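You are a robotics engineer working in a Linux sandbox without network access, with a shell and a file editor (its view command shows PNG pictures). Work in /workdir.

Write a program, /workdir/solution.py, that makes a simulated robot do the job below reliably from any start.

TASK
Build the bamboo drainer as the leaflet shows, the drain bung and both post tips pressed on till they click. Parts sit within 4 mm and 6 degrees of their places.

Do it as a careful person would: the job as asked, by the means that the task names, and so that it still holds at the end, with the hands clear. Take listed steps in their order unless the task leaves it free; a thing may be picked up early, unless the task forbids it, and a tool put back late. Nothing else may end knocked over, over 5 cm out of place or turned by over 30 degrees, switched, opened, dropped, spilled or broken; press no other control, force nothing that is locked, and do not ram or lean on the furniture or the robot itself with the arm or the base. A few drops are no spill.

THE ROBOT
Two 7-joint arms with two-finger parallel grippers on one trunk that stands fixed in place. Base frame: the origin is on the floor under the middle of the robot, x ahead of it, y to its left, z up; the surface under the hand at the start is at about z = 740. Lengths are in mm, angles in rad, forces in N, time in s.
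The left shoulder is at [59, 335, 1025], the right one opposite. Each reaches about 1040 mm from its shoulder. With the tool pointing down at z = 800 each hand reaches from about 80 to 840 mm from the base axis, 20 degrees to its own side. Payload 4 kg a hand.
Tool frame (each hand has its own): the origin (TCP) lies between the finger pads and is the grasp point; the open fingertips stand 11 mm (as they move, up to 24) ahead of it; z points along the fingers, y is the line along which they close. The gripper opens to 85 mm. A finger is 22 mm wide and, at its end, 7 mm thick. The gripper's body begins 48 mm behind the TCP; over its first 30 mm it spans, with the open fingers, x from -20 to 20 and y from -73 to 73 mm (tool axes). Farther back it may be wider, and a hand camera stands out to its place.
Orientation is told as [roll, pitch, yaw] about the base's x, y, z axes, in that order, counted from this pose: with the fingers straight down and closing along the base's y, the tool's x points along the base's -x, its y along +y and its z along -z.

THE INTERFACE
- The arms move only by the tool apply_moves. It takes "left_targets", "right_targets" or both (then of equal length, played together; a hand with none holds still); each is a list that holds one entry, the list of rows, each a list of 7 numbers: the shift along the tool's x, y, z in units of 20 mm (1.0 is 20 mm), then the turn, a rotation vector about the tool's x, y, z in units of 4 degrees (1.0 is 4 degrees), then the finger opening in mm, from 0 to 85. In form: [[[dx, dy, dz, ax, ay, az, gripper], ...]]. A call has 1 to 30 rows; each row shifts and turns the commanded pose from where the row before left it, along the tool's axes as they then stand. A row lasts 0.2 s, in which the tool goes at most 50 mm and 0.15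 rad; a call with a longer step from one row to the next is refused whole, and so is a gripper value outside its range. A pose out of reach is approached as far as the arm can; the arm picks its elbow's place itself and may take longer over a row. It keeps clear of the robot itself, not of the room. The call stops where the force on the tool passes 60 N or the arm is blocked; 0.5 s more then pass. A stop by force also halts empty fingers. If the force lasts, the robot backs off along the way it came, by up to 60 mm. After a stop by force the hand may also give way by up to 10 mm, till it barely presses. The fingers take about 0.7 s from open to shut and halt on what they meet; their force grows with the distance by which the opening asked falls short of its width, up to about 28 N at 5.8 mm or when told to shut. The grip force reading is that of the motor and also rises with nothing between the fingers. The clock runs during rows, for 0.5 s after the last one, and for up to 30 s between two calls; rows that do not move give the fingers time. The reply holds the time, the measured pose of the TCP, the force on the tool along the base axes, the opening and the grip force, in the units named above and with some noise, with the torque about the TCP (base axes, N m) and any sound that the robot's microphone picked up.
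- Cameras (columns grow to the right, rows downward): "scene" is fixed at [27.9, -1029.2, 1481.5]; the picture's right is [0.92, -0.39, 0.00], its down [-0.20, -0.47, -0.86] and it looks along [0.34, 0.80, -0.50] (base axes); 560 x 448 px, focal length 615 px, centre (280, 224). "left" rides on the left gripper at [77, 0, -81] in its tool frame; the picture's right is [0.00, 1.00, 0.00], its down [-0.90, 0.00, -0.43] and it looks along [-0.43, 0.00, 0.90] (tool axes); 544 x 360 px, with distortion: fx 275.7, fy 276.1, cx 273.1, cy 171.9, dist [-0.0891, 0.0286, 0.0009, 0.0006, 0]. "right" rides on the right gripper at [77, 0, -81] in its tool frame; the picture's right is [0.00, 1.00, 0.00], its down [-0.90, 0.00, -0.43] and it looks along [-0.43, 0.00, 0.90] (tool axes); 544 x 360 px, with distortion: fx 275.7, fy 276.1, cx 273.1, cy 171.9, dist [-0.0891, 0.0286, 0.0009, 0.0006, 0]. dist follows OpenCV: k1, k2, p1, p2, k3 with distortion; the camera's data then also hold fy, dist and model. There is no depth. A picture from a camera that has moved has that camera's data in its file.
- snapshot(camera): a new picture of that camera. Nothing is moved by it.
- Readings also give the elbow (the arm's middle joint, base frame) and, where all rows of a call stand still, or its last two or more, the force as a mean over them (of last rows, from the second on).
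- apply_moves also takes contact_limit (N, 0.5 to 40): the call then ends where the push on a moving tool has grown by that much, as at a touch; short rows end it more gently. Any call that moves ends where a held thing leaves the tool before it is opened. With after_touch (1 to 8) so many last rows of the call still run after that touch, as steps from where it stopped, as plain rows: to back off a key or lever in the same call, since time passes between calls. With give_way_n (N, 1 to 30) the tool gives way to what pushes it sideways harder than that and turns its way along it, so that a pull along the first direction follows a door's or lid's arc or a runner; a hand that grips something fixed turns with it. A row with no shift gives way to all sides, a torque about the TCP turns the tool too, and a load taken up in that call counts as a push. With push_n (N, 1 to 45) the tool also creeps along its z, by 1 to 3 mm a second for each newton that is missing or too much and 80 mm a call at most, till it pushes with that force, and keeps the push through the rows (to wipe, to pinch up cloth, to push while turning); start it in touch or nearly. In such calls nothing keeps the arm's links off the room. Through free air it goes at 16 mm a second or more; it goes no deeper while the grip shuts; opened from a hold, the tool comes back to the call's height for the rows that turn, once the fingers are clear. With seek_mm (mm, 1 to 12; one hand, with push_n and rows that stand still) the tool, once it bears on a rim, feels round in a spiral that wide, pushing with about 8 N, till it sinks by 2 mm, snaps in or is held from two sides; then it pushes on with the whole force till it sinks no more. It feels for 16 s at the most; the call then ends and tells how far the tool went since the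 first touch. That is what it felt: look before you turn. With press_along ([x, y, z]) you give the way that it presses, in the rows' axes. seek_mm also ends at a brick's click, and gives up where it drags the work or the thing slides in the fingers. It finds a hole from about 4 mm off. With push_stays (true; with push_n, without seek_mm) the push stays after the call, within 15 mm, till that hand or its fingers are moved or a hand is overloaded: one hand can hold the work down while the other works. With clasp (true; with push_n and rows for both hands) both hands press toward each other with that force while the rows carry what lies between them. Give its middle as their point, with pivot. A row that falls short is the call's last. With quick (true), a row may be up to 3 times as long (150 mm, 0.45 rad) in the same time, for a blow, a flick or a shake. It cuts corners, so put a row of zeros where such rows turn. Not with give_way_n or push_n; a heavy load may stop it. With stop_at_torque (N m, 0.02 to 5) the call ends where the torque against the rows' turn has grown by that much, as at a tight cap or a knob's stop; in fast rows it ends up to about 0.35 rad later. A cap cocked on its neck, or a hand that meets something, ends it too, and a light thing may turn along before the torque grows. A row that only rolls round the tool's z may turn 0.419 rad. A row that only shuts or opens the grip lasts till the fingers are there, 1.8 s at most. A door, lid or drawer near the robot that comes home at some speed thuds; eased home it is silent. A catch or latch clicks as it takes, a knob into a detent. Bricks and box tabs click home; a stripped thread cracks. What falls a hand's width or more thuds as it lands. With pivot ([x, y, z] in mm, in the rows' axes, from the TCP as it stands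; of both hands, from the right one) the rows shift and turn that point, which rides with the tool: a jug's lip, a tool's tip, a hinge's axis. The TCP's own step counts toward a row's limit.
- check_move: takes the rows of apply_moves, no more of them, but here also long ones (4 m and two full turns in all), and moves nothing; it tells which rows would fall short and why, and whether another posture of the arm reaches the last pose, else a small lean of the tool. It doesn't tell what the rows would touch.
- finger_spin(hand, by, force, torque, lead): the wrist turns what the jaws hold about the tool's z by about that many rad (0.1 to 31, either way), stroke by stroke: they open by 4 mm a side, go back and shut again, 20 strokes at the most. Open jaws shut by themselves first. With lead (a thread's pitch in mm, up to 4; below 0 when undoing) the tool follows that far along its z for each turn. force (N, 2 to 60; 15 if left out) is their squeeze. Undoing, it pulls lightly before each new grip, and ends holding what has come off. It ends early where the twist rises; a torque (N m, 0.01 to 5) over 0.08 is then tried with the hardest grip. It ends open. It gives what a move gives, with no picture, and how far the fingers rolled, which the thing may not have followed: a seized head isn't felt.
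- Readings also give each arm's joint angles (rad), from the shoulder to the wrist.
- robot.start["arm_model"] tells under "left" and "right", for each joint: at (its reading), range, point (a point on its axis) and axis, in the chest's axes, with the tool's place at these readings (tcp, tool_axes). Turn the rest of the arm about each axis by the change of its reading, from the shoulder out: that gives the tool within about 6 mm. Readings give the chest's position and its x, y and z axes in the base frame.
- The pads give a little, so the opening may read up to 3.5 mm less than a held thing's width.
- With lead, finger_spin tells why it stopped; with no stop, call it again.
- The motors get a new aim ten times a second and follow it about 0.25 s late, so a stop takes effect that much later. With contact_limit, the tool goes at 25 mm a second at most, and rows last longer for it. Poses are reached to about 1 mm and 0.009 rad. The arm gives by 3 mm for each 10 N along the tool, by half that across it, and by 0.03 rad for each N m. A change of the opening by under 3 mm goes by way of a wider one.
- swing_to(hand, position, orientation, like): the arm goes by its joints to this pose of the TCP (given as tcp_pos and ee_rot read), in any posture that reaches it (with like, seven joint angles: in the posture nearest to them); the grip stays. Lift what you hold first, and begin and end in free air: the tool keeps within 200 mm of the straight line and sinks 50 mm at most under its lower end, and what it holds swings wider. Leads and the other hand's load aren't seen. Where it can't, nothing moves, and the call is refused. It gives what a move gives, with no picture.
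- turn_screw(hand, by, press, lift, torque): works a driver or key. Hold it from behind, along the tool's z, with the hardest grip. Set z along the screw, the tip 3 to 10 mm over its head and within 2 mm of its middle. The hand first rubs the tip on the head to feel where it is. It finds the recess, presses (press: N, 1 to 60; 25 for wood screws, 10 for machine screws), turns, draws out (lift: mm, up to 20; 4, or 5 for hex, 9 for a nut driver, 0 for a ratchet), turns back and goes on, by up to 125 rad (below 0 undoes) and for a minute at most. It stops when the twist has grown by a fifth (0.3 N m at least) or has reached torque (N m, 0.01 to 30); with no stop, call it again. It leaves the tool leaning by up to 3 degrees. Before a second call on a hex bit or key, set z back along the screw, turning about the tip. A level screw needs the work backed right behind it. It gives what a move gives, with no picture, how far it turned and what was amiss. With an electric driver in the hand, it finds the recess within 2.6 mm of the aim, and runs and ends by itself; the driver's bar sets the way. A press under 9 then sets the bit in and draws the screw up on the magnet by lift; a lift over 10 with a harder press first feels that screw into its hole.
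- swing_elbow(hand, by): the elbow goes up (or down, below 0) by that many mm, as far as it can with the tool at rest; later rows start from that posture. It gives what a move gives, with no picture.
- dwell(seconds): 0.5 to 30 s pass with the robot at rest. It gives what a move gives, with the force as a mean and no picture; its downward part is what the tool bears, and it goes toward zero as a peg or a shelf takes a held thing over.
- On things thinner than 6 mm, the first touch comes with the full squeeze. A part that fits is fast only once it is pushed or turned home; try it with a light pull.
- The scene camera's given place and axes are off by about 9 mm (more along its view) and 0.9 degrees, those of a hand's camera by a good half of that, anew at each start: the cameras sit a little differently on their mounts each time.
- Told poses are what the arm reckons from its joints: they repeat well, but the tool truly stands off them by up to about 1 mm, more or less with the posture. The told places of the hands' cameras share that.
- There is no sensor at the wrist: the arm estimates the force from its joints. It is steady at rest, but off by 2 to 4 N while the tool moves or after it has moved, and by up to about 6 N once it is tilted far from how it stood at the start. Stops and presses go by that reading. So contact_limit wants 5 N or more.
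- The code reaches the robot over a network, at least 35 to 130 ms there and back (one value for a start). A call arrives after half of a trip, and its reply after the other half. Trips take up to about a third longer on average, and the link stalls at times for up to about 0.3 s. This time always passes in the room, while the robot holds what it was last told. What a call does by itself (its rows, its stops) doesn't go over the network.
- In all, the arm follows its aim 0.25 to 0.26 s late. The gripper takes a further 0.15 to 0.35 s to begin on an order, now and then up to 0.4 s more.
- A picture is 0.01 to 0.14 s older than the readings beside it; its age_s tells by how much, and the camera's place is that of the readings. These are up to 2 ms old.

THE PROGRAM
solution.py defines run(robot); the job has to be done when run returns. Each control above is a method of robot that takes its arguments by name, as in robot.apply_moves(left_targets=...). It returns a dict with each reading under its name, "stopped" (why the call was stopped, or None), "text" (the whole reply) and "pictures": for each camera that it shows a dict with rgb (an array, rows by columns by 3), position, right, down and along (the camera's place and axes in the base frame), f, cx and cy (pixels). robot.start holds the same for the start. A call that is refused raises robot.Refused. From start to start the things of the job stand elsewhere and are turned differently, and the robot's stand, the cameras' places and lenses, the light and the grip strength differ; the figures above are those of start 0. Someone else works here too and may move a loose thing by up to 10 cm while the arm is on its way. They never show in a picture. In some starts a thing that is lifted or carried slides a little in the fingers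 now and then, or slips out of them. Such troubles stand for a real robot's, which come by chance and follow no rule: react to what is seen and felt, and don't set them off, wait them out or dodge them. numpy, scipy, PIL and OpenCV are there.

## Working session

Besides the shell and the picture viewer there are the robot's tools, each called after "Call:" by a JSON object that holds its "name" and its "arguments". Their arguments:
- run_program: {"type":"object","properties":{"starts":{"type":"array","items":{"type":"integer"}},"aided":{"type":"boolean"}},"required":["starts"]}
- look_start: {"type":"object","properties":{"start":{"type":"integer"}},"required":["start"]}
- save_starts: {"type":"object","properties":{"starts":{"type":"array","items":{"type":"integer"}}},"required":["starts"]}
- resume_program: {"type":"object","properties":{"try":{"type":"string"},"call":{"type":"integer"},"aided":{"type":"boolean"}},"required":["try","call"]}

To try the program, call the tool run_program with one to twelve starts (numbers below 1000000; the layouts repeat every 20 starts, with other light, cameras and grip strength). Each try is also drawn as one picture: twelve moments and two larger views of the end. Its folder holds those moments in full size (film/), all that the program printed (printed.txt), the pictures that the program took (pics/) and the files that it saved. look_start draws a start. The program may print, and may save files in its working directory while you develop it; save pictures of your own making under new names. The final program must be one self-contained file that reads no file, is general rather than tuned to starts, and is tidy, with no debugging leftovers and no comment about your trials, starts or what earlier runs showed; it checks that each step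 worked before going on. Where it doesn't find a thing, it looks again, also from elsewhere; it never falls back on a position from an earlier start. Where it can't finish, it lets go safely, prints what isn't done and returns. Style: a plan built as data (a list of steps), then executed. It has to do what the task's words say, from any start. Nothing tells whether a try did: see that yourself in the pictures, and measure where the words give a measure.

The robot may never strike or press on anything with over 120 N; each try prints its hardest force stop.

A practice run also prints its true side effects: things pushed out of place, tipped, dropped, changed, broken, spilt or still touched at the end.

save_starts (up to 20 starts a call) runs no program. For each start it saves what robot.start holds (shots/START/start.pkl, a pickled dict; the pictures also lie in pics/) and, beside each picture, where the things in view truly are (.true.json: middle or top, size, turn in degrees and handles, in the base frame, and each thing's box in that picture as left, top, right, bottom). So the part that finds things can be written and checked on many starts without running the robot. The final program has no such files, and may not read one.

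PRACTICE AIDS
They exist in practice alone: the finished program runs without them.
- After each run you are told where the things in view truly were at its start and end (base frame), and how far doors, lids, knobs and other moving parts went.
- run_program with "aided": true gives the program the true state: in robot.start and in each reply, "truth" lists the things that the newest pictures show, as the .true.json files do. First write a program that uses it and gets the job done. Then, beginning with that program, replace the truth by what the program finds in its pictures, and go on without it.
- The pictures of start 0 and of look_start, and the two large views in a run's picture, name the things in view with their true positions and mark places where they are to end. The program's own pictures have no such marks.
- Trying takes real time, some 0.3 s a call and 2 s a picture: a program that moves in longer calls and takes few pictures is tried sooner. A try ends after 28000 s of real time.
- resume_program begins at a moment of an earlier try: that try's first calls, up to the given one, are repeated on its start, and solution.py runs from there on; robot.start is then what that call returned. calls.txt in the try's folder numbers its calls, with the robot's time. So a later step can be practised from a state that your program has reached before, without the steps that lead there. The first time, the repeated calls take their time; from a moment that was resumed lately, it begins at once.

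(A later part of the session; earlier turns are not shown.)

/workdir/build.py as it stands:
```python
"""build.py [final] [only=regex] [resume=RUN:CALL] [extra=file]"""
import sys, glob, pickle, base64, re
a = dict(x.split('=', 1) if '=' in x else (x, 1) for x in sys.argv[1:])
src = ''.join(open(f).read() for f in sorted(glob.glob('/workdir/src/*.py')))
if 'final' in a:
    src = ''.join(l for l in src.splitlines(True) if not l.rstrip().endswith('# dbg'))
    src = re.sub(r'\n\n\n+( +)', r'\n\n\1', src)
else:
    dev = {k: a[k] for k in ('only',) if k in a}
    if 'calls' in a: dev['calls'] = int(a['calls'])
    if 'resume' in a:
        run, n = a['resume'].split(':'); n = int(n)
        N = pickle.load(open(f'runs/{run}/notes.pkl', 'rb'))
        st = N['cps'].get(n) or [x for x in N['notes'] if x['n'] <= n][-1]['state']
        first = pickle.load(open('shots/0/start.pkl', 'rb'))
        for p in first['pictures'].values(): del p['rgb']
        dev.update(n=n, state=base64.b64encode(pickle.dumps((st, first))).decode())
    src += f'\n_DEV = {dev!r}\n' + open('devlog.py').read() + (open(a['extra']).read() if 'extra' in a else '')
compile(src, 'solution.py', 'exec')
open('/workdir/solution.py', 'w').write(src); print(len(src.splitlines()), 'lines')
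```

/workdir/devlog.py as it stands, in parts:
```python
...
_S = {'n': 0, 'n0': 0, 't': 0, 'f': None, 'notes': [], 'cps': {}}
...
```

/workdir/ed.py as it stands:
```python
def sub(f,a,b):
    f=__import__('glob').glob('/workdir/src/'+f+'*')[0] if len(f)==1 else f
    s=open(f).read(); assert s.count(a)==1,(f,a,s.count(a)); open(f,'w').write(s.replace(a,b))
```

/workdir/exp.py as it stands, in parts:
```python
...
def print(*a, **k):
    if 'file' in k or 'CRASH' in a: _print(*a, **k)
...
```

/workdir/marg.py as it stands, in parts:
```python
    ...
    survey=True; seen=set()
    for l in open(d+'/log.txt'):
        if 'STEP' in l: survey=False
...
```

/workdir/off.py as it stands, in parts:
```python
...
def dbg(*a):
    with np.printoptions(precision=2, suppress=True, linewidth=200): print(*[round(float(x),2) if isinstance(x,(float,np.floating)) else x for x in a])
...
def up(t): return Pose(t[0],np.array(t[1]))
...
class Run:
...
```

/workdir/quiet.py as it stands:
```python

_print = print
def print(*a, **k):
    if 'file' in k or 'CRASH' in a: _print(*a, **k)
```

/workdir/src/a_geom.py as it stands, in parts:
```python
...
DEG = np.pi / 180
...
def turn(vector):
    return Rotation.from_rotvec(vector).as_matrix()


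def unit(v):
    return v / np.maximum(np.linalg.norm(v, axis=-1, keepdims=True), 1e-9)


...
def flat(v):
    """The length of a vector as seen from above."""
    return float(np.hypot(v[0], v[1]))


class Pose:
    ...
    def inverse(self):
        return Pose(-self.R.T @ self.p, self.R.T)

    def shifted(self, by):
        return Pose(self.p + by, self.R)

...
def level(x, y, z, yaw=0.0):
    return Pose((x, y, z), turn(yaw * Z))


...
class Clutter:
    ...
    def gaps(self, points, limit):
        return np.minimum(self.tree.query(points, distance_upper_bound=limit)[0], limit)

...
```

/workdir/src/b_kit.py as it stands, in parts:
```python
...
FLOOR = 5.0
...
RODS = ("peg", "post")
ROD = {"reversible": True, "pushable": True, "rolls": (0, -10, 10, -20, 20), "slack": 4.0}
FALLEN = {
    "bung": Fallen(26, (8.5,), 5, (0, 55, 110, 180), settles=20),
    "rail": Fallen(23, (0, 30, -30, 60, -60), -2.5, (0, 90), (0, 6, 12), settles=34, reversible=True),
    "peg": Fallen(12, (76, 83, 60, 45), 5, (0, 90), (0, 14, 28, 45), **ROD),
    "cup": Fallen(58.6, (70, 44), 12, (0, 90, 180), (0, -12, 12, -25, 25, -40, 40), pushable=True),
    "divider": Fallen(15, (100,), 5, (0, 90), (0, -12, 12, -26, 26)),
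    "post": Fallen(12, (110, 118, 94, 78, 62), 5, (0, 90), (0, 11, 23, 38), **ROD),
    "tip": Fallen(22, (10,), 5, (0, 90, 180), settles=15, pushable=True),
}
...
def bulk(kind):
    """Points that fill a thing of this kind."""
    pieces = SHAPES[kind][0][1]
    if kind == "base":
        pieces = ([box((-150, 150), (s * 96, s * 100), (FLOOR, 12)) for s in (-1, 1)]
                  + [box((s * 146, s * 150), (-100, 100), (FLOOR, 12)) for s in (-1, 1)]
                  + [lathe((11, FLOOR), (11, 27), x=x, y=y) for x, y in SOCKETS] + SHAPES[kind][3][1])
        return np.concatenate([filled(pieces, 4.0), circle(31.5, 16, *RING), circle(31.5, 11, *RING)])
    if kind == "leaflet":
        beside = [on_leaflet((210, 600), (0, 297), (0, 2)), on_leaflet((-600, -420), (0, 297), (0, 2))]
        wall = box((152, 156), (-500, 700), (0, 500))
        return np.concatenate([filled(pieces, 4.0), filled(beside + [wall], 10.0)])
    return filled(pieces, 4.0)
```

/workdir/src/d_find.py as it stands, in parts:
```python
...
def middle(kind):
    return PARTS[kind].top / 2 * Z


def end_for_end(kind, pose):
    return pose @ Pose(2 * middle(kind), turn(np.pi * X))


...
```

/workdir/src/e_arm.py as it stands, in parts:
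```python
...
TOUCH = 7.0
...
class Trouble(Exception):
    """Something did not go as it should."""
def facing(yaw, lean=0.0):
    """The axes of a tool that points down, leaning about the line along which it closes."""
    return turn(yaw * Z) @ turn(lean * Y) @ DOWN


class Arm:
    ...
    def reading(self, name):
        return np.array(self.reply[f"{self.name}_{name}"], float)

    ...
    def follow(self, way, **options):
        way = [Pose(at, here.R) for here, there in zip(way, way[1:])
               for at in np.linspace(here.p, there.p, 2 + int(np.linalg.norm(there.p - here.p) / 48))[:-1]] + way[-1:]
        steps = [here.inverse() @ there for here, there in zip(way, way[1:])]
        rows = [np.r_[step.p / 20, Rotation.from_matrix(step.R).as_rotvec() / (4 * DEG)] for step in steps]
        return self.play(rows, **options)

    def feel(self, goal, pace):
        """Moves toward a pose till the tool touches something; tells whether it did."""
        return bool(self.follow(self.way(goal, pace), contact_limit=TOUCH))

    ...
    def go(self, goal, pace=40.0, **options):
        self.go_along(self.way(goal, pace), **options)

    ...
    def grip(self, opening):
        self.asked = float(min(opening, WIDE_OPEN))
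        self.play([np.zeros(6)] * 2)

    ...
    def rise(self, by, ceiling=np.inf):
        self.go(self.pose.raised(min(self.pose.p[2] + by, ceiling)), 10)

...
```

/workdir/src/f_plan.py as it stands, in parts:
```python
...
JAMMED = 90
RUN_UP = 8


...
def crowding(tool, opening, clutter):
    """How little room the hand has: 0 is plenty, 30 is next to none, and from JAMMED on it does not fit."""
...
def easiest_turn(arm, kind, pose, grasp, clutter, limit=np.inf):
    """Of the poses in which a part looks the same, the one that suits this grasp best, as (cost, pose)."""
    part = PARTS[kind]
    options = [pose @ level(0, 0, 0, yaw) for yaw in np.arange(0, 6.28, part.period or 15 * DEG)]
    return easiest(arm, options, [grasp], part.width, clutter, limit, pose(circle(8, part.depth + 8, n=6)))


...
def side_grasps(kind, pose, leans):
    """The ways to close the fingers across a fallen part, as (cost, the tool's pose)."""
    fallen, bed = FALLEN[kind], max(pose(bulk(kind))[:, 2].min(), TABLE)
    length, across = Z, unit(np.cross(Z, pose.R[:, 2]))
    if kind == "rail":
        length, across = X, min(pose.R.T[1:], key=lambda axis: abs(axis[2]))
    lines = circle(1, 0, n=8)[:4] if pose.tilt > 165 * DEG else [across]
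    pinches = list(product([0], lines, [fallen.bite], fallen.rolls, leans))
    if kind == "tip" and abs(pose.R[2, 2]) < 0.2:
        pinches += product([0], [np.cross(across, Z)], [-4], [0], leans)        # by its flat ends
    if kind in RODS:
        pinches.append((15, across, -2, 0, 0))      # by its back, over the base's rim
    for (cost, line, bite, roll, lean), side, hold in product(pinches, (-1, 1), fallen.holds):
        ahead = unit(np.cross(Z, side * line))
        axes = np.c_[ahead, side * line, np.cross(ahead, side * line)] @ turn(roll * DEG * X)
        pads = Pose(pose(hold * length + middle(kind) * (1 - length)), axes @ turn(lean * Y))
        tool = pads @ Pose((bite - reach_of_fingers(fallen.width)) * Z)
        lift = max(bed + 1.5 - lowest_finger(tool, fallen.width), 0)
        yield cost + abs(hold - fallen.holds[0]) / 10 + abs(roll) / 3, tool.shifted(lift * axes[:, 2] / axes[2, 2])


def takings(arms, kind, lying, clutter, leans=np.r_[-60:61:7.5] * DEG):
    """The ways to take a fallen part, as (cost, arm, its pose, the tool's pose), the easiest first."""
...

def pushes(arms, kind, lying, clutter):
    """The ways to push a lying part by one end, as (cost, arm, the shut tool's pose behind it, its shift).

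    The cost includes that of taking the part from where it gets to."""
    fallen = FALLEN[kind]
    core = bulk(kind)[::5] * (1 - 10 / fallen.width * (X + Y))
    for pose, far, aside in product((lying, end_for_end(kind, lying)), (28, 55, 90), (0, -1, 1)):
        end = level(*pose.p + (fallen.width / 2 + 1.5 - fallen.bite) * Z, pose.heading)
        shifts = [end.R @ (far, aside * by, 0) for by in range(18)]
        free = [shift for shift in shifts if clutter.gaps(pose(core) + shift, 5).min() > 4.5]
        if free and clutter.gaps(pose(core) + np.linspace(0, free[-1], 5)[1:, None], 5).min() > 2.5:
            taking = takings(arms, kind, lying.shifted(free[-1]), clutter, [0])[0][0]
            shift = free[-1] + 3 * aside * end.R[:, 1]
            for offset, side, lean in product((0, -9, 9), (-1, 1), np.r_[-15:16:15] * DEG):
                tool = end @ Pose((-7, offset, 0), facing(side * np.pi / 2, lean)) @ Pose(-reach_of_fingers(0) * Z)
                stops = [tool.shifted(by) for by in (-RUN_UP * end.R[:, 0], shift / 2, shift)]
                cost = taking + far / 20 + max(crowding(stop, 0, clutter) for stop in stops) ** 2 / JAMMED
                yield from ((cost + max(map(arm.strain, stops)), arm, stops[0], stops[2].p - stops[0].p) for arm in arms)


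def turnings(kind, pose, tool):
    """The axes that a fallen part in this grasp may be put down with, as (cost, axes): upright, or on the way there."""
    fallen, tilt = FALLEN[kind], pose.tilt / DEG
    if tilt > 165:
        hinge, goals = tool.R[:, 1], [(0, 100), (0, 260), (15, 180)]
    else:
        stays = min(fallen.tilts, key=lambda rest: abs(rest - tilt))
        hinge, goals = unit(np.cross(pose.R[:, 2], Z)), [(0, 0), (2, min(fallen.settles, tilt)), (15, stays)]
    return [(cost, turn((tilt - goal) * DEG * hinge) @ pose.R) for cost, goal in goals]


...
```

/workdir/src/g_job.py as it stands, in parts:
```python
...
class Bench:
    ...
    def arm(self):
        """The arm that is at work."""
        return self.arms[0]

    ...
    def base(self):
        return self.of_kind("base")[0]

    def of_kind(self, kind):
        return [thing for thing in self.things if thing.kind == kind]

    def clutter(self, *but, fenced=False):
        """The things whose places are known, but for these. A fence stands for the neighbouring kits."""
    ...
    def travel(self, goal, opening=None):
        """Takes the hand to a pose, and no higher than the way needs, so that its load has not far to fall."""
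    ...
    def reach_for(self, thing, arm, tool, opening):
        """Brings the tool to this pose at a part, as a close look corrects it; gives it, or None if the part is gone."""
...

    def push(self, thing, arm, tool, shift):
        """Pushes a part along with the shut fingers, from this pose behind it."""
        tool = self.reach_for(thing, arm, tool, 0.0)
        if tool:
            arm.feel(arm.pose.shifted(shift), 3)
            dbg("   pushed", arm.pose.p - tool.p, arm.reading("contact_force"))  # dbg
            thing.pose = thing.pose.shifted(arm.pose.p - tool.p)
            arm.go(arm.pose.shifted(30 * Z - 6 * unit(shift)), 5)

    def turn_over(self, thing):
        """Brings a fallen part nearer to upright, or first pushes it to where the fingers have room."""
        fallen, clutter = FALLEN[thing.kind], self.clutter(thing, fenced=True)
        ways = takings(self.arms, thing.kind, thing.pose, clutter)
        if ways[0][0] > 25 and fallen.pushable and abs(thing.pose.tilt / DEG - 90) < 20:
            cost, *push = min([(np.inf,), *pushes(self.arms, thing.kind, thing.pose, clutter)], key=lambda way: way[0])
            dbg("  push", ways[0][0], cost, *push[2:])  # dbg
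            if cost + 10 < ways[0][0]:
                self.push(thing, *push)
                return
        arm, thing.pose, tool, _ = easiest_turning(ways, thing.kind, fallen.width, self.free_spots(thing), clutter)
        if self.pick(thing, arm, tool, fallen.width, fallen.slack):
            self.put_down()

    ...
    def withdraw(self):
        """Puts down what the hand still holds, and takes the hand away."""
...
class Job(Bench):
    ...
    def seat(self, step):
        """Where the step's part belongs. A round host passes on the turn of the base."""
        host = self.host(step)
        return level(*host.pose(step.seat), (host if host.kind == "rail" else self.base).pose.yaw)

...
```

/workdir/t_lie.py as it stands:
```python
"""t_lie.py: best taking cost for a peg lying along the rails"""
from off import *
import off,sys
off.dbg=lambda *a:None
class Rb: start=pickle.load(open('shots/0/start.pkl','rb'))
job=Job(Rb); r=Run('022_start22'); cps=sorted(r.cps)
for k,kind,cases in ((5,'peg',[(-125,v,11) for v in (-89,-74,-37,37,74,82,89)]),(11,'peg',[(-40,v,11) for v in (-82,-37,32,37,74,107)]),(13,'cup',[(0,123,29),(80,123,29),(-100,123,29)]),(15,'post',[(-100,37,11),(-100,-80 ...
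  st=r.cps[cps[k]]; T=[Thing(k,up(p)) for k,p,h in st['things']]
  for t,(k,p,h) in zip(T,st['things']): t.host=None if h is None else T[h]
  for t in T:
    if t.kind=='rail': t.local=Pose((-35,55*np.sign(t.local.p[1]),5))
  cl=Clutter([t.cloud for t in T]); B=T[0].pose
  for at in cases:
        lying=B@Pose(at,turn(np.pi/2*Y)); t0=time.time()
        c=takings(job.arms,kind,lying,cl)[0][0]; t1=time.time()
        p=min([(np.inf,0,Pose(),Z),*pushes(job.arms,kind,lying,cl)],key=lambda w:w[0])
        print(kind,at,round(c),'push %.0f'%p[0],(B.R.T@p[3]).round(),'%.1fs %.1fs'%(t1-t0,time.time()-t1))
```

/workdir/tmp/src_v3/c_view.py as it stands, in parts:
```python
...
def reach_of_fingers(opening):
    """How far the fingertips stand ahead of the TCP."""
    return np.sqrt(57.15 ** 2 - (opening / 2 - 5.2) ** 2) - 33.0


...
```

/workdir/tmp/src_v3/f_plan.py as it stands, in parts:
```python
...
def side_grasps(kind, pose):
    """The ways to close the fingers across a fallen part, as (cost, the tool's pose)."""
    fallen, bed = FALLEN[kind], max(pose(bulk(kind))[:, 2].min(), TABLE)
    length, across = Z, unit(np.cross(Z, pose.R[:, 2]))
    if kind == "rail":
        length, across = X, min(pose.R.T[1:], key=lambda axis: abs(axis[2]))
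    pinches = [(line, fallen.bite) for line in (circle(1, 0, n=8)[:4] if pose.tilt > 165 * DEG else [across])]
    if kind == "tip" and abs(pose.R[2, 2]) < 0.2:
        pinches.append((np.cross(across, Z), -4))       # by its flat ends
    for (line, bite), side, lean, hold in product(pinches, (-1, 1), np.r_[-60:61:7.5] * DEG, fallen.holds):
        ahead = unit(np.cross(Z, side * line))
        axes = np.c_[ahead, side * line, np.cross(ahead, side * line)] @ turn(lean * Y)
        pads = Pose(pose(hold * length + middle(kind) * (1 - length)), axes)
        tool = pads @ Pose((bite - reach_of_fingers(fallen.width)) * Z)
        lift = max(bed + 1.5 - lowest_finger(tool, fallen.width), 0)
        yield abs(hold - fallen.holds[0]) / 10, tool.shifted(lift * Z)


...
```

```bash
cd /workdir; cat > q.py <<'E'
from ed import sub
sub('b','(s * 96, s * 100), (FLOOR, 12))','(s * 96, s * 100), (FLOOR, 14))')
sub('b','(-100, 100), (FLOOR, 12))','(-100, 100), (FLOOR, 14))')
sub('f','''    pinches = list(product([0], lines, [fallen.bite], fallen.rolls, leans))
    if kind == "tip" and abs(pose.R[2, 2]) < 0.2:
        pinches += product([0], [np.cross(across, Z)], [-4], [0], leans)        # by its flat ends
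    if kind in RODS:
        pinches.append((15, across, -2, 0, 0))      # by its back, over the base's rim
    for (cost, line, bite, roll, lean), side, hold in product(pinches, (-1, 1), fallen.holds):
''','''    pinches = [(line, fallen.bite) for line in lines]
    if kind == "tip" and abs(pose.R[2, 2]) < 0.2:
        pinches.append((np.cross(across, Z), -4))       # by its flat ends
    for (line, bite), side, roll, lean, hold in product(pinches, (-1, 1), fallen.rolls, leans, fallen.holds):
''')
sub('f','yield cost + abs(hold','yield abs(hold')
sub('f','(28, 55, 90), (0, -1, 1)','(18, 36, 60, 90), (0, -1, 1)')
sub('f','(fallen.width / 2 + 1.5 - fallen.bite)','(fallen.width / 2 - fallen.bite)')
sub('f','for by in range(18)]','for by in np.arange(min(0.7 * far, 20))]')
sub('f','''            taking = takings(arms, kind, lying.shifted(free[-1]), clutter, [0])[0][0]
            shift = free[-1] + 3 * aside * end.R[:, 1]
            for offset, side, lean in product((0, -9, 9), (-1, 1), np.r_[-15:16:15] * DEG):
''','''            taking = takings(arms, kind, lying.shifted(free[-1]), clutter, [0])[0][0]
            for offset, side, lean in product((0, -4, 4, -8, 8), (-1, 1), np.r_[-15:16:15] * DEG):
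''')
sub('f','(-RUN_UP * end.R[:, 0], shift / 2, shift)','(-RUN_UP * end.R[:, 0], free[-1] / 2, free[-1])')
E
python q.py; python t_lie.py
cat > lay.py <<'E'

# ---- practice only: lay parts at awkward places
class _Enough(Exception): pass
_D = {'t0': _time.time(), 'end': 1e9, 'rng': np.random.default_rng()}
_L = {'peg 1 of the cup-side rail': [(-112, 36.5, 0), (-80, -36.5, 0)], 'peg 3 of the cup-side rail': [(-105, -76, 0), (-100, 112, 0)],
      'cup': [(-100, 128, 0), (-30, 128, 0)]}
_play, _carry, _insert = Arm.play, Job.carry_out, Job.insert
def _play2(self, rows, **options):
    if _time.time() - _D['t0'] > 2400: raise RuntimeError('time budget')
    if _S['n'] > _D['end']: _D['end'] = 1e9; raise _Enough()
    return _play(self, rows, **options)
def _insert2(self, thing, step):
    if step.name not in _L: return _insert(self, thing, step)
    options = _L.pop(step.name); u, v, a = options[int(self.base.pose.p[1] > -50) % len(options)]; arm = self.arm
    lean, z = (50, 36) if thing.kind == 'cup' else (14, 4 + 5 * (abs(v) < 100))
    pose = self.base.pose @ level(u, v, z, a * DEG) @ Pose(R=turn(lean * DEG * Y))
    c, turned = easiest_turn(arm, thing.kind, pose, thing.local.inverse(), self.clutter(thing))
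    tool = turned @ thing.local.inverse(); self.travel(tool.shifted(50 * Z)); arm.feel(tool, 4)
    dbg('DROP', thing.kind, self.base.pose.inverse()(thing.pose.p).round())
    arm.grip(arm.opening + 8); arm.grip(arm.opening); arm.rise(60); arm.grip(0)
    raise Trouble('dropped')
def _carry2(self, step):
    thing = min((thing for thing in self.of_kind(step.kind) if thing not in self.built.values()), key=lambda thing: flat(thing.centre - self.seat(step).p))
    _D['end'] = _S['n'] + 170
    try: _carry(self, step)
    except (Trouble, _Enough) as why:
        dbg('FAILED', step.name); _D['end'] = 1e9; self.withdraw(); self.built['x' + step.name] = thing; thing.lost = False
    self.vain_searches = 0
Arm.play, Job.carry_out, Job.insert = _play2, _carry2, _insert2
E
cat quiet.py >> lay.py; python build.py calls=900 only='bung|^cup|^other|peg [123] of the cup' extra=lay.py
```

```text
peg (-125, -89, 11) 107 push 213 [26. -1.  0.] 3.5s 3.6s
peg (-125, -74, 11) 116 push 215 [ 26. -12.   0.] 3.6s 4.7s
peg (-125, -37, 11) 113 push 116 [44. 19.  0.] 3.8s 5.0s
peg (-125, 37, 11) 113 push 116 [ 44. -19.   0.] 4.2s 6.1s
peg (-125, 74, 11) 116 push 215 [26. 12.  0.] 4.8s 6.9s
peg (-125, 82, 11) 113 push 214 [44.  8.  0.] 5.0s 7.5s
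peg (-125, 89, 11) 107 push 215 [26.  1.  0.] 5.1s 5.7s
peg (-40, -82, 11) 117 push 33 [44.  0.  0.] 3.6s 7.0s
peg (-40, -37, 11) 115 push 17 [68.  0.  0.] 4.0s 9.0s
peg (-40, 32, 11) 117 push 19 [-68. -14.   0.] 4.1s 8.0s
peg (-40, 37, 11) 116 push 19 [-68. -19.   0.] 4.3s 7.5s
peg (-40, 74, 11) 117 push 143 [-26.  -1.   0.] 4.6s 8.5s
peg (-40, 107, 11) 29 push 13 [44. 19.  0.] 5.0s 10.9s
cup (0, 123, 29) 16 push 120 [-26.  12.   0.] 0.3s 2.4s
cup (80, 123, 29) 27 push 108 [98. -0.  0.] 0.2s 2.2s
cup (-100, 123, 29) 99 push 113 [-26.  12.   0.] 0.3s 2.4s
post (-100, 37, 11) 135 push 125 [-26. -12.   0.] 5.4s 7.2s
post (-100, -80, 11) 114 push 31 [68.  0.  0.] 4.7s 6.4s
tip (50, 124, 11) 2 push 10 [-26.  12.   0.] 0.3s 6.8s
tip (0, 80, 16) 12 push 27 [-44.   6.   0.] 0.2s 4.9s
tip (0, -32, 16) 17 push 12 [-98.  19.   0.] 0.2s 3.7s
1947 lines
```

Call:
{"name": "run_program", "arguments": {"starts": [2,7]}}

```text
start 2: the program ran to its end; ended at 1641 s after 556 calls; force stops 0; side effects: none; picture: runs/027_start2/film.png
truly, at the start (base frame, mm): drainer base middle [525.0, -40.0, 753.0], turned -88.0 degrees; bamboo rail middle [286.0, -148.0, 751.0], turned -92.0 degrees; bamboo rail middle [340.0, -79.0, 751.0], turned -95.0 degrees; bamboo peg middle [404.0, 205.0, 790.0], turned -87.0 degrees; bamboo peg middle [446.0, 207.0, 790.0], turned -87.0 degrees; bamboo peg middle [488.0, 210.0, 790.0], turned -87.0 degrees; bamboo peg middle [530.0, 212.0, 790.0], turned -87.0 degrees; bamboo peg middle [572.0, 215.0, 790.0], turned -87.0 degrees; bamboo peg middle [407.0, 161.0, 790.0], turned -87.0 degrees; bamboo peg middle [449.0, 163.0, 790.0], turned -87.0 degrees; bamboo peg middle [491.0, 166.0, 790.0], turned -87.0 degrees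; bamboo peg middle [532.0, 168.0, 790.0], turned -87.0 degrees; bamboo peg middle [574.0, 171.0, 790.0], turned -87.0 degrees; glass post middle [614.0, 217.0, 807.0], turned -87.0 degrees; glass post middle [616.0, 173.0, 807.0], turned -87.0 degrees; cutlery cup middle [576.0, -315.0, 784.0], turned 35.0 degrees
truly, at the end (base frame, mm): drainer base middle [525.0, -39.0, 753.0], turned -88.0 degrees; bamboo rail middle [469.0, -6.0, 756.0], turned -88.0 degrees; bamboo rail middle [578.0, -2.0, 756.0], turned -88.0 degrees; bamboo peg middle [404.0, 205.0, 790.0], turned -87.0 degrees; bamboo peg middle [446.0, 207.0, 790.0], turned -87.0 degrees; bamboo peg middle [488.0, 210.0, 790.0], turned -87.0 degrees; bamboo peg middle [530.0, 212.0, 790.0], turned -87.0 degrees; bamboo peg middle [572.0, 215.0, 790.0], turned -87.0 degrees; bamboo peg middle [407.0, 161.0, 790.0], turned -87.0 degrees; bamboo peg middle [449.0, 163.0, 790.0], turned -87.0 degrees; bamboo peg middle [631.0, -17.0, 746.0], turned 2.0 degrees; bamboo peg middle [580.0, -42.0, 790.0], turned -72.0 degrees; bamboo peg middle [489.0, 2.0, 751.0], turned 179.0 degrees; glass post middle [614.0, 217.0, 807.0], turned -87.0 degrees; glass post middle [616.0, 173.0, 807.0], turned -87.0 degrees; cutlery cup middle [660.0, -64.0, 769.0], turned 0.0 degrees
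CRASH Error('time budget')
                                       ^^^^^^^^^^^^^^^^^^^^^^^^^^^^^^^^^
RuntimeError: time budget

start 7: the program ran to its end; ended at 1127 s after 454 calls; force stops 0; side effects: none; picture: runs/027_start7/film.png
truly, at the start (base frame, mm): drainer base middle [479.0, -64.0, 753.0], turned -90.0 degrees; bamboo rail middle [252.0, -56.0, 751.0], turned -83.0 degrees; bamboo rail middle [330.0, -39.0, 751.0], turned -100.0 degrees; bamboo peg middle [261.0, 236.0, 790.0], turned -104.0 degrees; bamboo peg middle [302.0, 226.0, 790.0], turned -104.0 degrees; bamboo peg middle [343.0, 216.0, 790.0], turned -104.0 degrees; bamboo peg middle [384.0, 206.0, 790.0], turned -104.0 degrees; bamboo peg middle [425.0, 197.0, 790.0], turned -104.0 degrees; bamboo peg middle [251.0, 193.0, 790.0], turned -104.0 degrees; bamboo peg middle [292.0, 183.0, 790.0], turned -104.0 degrees; bamboo peg middle [333.0, 174.0, 790.0], turned -104.0 degrees; bamboo peg middle [374.0, 164.0, 790.0], turned -104.0 degrees; bamboo peg middle [414.0, 154.0, 790.0], turned -104.0 degrees; glass post middle [466.0, 187.0, 807.0], turned -104.0 degrees; glass post middle [455.0, 144.0, 807.0], turned -104.0 degrees; cutlery cup middle [566.0, -286.0, 784.0], turned 52.0 degrees
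truly, at the end (base frame, mm): drainer base middle [479.0, -64.0, 753.0], turned -90.0 degrees; bamboo rail middle [425.0, -28.0, 756.0], turned -90.0 degrees; bamboo rail middle [534.0, -29.0, 756.0], turned -90.0 degrees; bamboo peg middle [261.0, 236.0, 790.0], turned -104.0 degrees; bamboo peg middle [302.0, 226.0, 790.0], turned -104.0 degrees; bamboo peg middle [343.0, 216.0, 790.0], turned -104.0 degrees; bamboo peg middle [384.0, 207.0, 790.0], turned -104.0 degrees; bamboo peg middle [534.0, -29.0, 790.0], turned -42.0 degrees; bamboo peg middle [251.0, 193.0, 790.0], turned -104.0 degrees; bamboo peg middle [292.0, 183.0, 790.0], turned -104.0 degrees; bamboo peg middle [333.0, 174.0, 790.0], turned -104.0 degrees; bamboo peg middle [534.0, -68.0, 790.0], turned -150.0 degrees; bamboo peg middle [534.0, -108.0, 790.0], turned 32.0 degrees; glass post middle [466.0, 187.0, 807.0], turned -104.0 degrees; glass post middle [455.0, 144.0, 807.0], turned -104.0 degrees; cutlery cup middle [270.0, -112.0, 784.0], turned -15.0 degrees
```

```bash
cd /workdir; cat > lie.py <<'E'
"""lie.py GLOB: base-frame poses of fallen parts, with pushes, turnings and troubles"""
from off import *
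import glob,sys
for d in sorted(glob.glob('runs/'+sys.argv[1])):
    r=Run(d[5:]); ev=[]
    for x in r.notes:
        if x['what']=='fallen':
            B=up(x['state']['things'][0][1]); e=(B.inverse()@up(x['pose']))([0*Z,2*middle(x['kind'])]).round().astype(int)
            ev.append((x['n'],0,'%d(%d,%d,%d>%d,%d,%d)'%(x['n'],*e.ravel()) if up(x['pose']).tilt>.1 else 'up'))
    for l in open(d+'/log.txt'):
        m=re.match(r'\[(\d+) \d+s\] +(STEP|DROP|push|pushed|turning|TROUBLE|FAILED) (.*)',l)
        if m:
            t=re.sub(r' +',' ',re.sub(r'\.\d*','',m[3]))
            ev.append((int(m[1]),1,'\n  '+t[:16]+':' if m[2]=='STEP' else 'T'+t.split()[2] if m[2]=='turning' else '!'+t[4:38] if m[2]=='TROUBLE' else m[2]+' '+t.split(']')[0]+']'))
    print(d[5:],*[e[2] for e in sorted(ev,key=lambda e:e[:2])])
E
python lie.py '027*'
```

```text
027_start2 
  drain bung: 
  cup-side rail: 
  other rail: 
  peg 1 of the cup: DROP peg [-80 -36 8] !ped 140(-85,-31,11>4,-37,11) push 103 11 [12 25 0 ] pushed [13 25 0 ] 160(5,-37,11>-85,-31,11) push 106 12 [12 25 0 ] pushed [13 25 0 ] 180(6,-37,11>-84,-31,11) push 106 11 [12 25 0 ] pushed [13 25 -0 ] 200(4,-37,11>-86,-31,11) push 106 12 [12 25 0 ] pushed [11 26 -0 ] 220(4,-37,11>-86,-32,11) push 109 13 [12 25 0 ] pushed [12 26 0 ] 240(-85,-33,11>5,-37,11) push 110 13 [12 25 0 ] pushed [13 24 0 ] 260(5,-37,11>-85,-33,11) push 110 14 [12 25 0 ] pushed [12 25 0 ] 280(4,-37,11>-85,-32,11) push 108 13 [12 25 0 ] FAILED peg 1 of the cup-side rail] 
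  peg 2 of the cup: 
  peg 3 of the cup: DROP peg [-101 111 3] !ped 330(-92,113,6>-2,116,6) push 27 4 [ 22 -42 0 ] pushed [ 23 -43 0] 350(-86,113,6>4,116,6) push 28 4 [ 22 -42 0 ] pushed [ 22 -43 -0] 370(11,116,6>-79,113,6) push 27 4 [ 22 -42 0 ] pushed [ 22 -43 0] 390(15,114,6>-75,112,6) push 95 3 [ 21 -42 0 ] pushed [ 22 -42 -0] 410(17,114,6>-72,111,6) push 33 3 [ 21 -42 0 ] pushed [ 21 -42 0] 430(19,111,6>-69,108,6) push 96 3 [ 22 -42 0 ] pushed [ 22 -43 0] 450(-67,106,6>22,110,6) push 100 4 [ 22 -42 0 ] pushed [ 23 -43 0] 471(-63,106,6>26,109,6) push 104 4 [ 22 -42 0 ] FAILED peg 3 of the cup-side rail] 
  cup: up DROP cup [-30 123 30] !ped 524(-15,128,25>68,125,25) 530(69,129,24>-14,135,28) 543(-125,-61,28>-42,-47,25) 549(-15,128,25>68,125,25)
027_start7 
  drain bung: 
  cup-side rail: 
  other rail: 
  peg 1 of the cup: DROP peg [-113 37 9] !ped 136(-40,37,11>-114,-14,11) T10 T5 up 
  peg 2 of the cup: 
  peg 3 of the cup: DROP peg [-105 -75 9] !ped 228(-161,-227,6>-217,-156,6) T9 T5 up 
  cup: DROP cup [-100 127 35] !ped 303(-70,128,30>18,128,30) 309(-68,138,50>17,127,29) 322(-70,129,30>18,128,30) push 113 99 [-5 97 0 ] pushed [-3 98 -1 ] 346(-166,130,29>-78,126,29) push 115 103 [-2 44 0 ] pushed [-2 42 1] 369(-205,130,29>-117,129,29) push 110 4 [-18 68 0 ] pushed [-18 67 0] 392(-267,136,29>-181,121,29) push 91 2 [-16 -23 0 ] pushed [-15 -23 0] 412(-246,128,29>-158,119,29) T29 !fingers did not get down to the cu 432(-246,128,29>-158,119,29) T29 T2 FAILED cup] T2
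```

```bash
cd /workdir; cat > q.py <<'E'
from ed import sub
s=open('src/f_plan.py').read()
a=s.index('def pushes'); b=s.index('def turnings')
s=s[:a]+'''def pushes(arms, kind, lying, clutter):
    """The ways to push a lying part by one end, as (cost, arm, the shut tool's poses along the way).

    The cost includes that of taking the part from where it gets to."""
    fallen = FALLEN[kind]
    core = bulk(kind)[::5] * (1 - 10 / fallen.width * (X + Y))
    for pose, far, aside in product((lying, end_for_end(kind, lying)), (25, 50, 75, 100), (0, -1, 1)):
        end = level(*pose.p + (fallen.width / 2 - fallen.bite) * Z, pose.heading)
        shifts = [end.R @ (far, aside * by, 0) for by in np.arange(far / 3)]
        free = [shift for shift in shifts if clutter.gaps(pose(core) + shift, 5).min() > 4]
        if free and clutter.gaps(pose(core) + np.linspace(0, free[-1], 5)[1:, None], 5).min() > 2.5:
            taking = takings(arms, kind, lying.shifted(free[-1]), clutter, [0])[0][0]
            for offset, side, lean in product((0, -3, 3, -6.5, 6.5), (-1, 1), np.r_[-15:16:15] * DEG):
                tool = end @ Pose((-7, offset, 0), facing(side * np.pi / 2, lean)) @ Pose(-reach_of_fingers(0) * Z)
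                stops = [tool.shifted(by) for by in (-8 * end.R[:, 0], 0, free[-1] / 2, free[-1])]
                cost = taking + abs(offset) * 2 + max(crowding(stop, 0, clutter) for stop in stops) ** 2 / JAMMED
                yield from ((cost + max(map(arm.strain, stops)), arm, stops) for arm in arms)


'''+s[b:]
s=s.replace('RUN_UP = 8\n','')
open('src/f_plan.py','w').write(s)
s=open('src/g_job.py').read()
a=s.index('    def push('); b=s.index('        arm, thing.pose, tool, _ = easiest_turning')
s=s[:a]+'''    def push(self, thing, arm, stops):
        """Pushes a part along with the shut fingers."""
        start = self.reach_for(thing, arm, stops[0], 0.0)
        if start:
            arm.follow([start.shifted(stop.p - stops[0].p) for stop in stops], contact_limit=TOUCH)
            shift = arm.pose.p - start.p
            dbg("   pushed", shift, arm.reading("contact_force"))  # dbg
            thing.pose = thing.pose.shifted(shift)
            arm.go(arm.pose.shifted(30 * Z - 6 * unit(shift)), 5)

    def turn_over(self, thing):
        """Brings a fallen part nearer to upright, or first pushes it to where the fingers have room."""
        fallen, clutter = FALLEN[thing.kind], self.clutter(thing, fenced=True)
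        ways = takings(self.arms, thing.kind, thing.pose, clutter)
        if ways[0][0] > JAMMED and fallen.pushable and abs(thing.pose.tilt / DEG - 90) < 20:
            helpful = [push for push in pushes(self.arms, thing.kind, thing.pose, clutter) if push[0] + 10 < ways[0][0]]
            dbg("  push", ways[0][0], min([999] + [push[0] for push in helpful]))  # dbg
            if helpful:
                self.push(thing, *min(helpful, key=lambda push: push[0])[1:])
                return
'''+s[b:]
open('src/g_job.py','w').write(s)
sub('b','25, -40, 40), pushable=True),','25, -40, 40), **ROUND),')
sub('b','settles=15, pushable=True)','settles=15, **ROUND)')
sub('b','''ROD = {"reversible": True, "pushable": True, "rolls": (0, -10, 10, -20, 20), "slack": 4.0}''','''ROUND = {"pushable": True, "rolls": (0, -10, 10, -20, 20)}
ROD = {**ROUND, "reversible": True, "slack": 4.0}''')
E
python q.py; grep -n "rolls" src/f_plan.py; W=150 ./lg 027_start2 124 142 'travel'
```

```text
136:    for (line, bite), side, roll, lean, hold in product(pinches, (-1, 1), fallen.rolls, leans, fallen.holds):
125 TROUBLE dropped
126 SEARCH peg [485.56 37.51 857.]
133 locate base q 0.66 d [-0.76 0.15 0.] [0. 0. 0.27] at [524.7 -40. 740.]
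133 found peg (([582., 94., 762.]), 89, 0.81) (([491., 44., 751.]), 90, 0.69)
140 locate base q 0.74 d [0.57 1.37 0.] [0. 0. -0.16] at [525.3 -38.6 740.]
140 fallen peg q 0.73 d [-0. -0. 0.] [0. 0. 0.] at [491.7 45.6 751.]
140 found peg (([492., 46., 751.]), 90, 0.73)
140 push 103.49 11.74 [12.89 25.57 0.]
```

```bash
cd /workdir && ls && wc -l src/*.py && cat build.py
```

```text
__pycache__
ba.py
build.py
calls.py
devlog.py
drop.py
ed.py
exp.py
lay.py
lg
lib0.py
lie.py
marg.py
off.py
pics
q.py
quiet.py
rep.py
rep2.py
runs
shots
slips.py
solution.py
src
start0
t_cal.py
t_dims.py
t_dims2.py
t_find.py
t_find2.py
t_find3.py
t_held.py
t_held2.py
t_lie.py
t_loc.py
t_low.py
t_par.py
t_plan.py
t_turn.py
tmp
util.py
  134 src/a_geom.py
  129 src/b_kit.py
  259 src/c_view.py
  330 src/d_find.py
  172 src/e_arm.py
  201 src/f_plan.py
  618 src/g_job.py
 1843 total
"""build.py [final] [only=regex] [resume=RUN:CALL] [extra=file]"""
import sys, glob, pickle, base64, re
a = dict(x.split('=', 1) if '=' in x else (x, 1) for x in sys.argv[1:])
src = ''.join(open(f).read() for f in sorted(glob.glob('/workdir/src/*.py')))
if 'final' in a:
    src = ''.join(l for l in src.splitlines(True) if not l.rstrip().endswith('# dbg'))
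    src = re.sub(r'\n\n\n+( +)', r'\n\n\1', src)
else:
    dev = {k: a[k] for k in ('only',) if k in a}
    if 'calls' in a: dev['calls'] = int(a['calls'])
    if 'resume' in a:
        run, n = a['resume'].split(':'); n = int(n)
        N = pickle.load(open(f'runs/{run}/notes.pkl', 'rb'))
        st = N['cps'].get(n) or [x for x in N['notes'] if x['n'] <= n][-1]['state']
        first = pickle.load(open('shots/0/start.pkl', 'rb'))
        for p in first['pictures'].values(): del p['rgb']
        dev.update(n=n, state=base64.b64encode(pickle.dumps((st, first))).decode())
    src += f'\n_DEV = {dev!r}\n' + open('devlog.py').read() + (open(a['extra']).read() if 'extra' in a else '')
compile(src, 'solution.py', 'exec')
open('/workdir/solution.py', 'w').write(src); print(len(src.splitlines()), 'lines')
```

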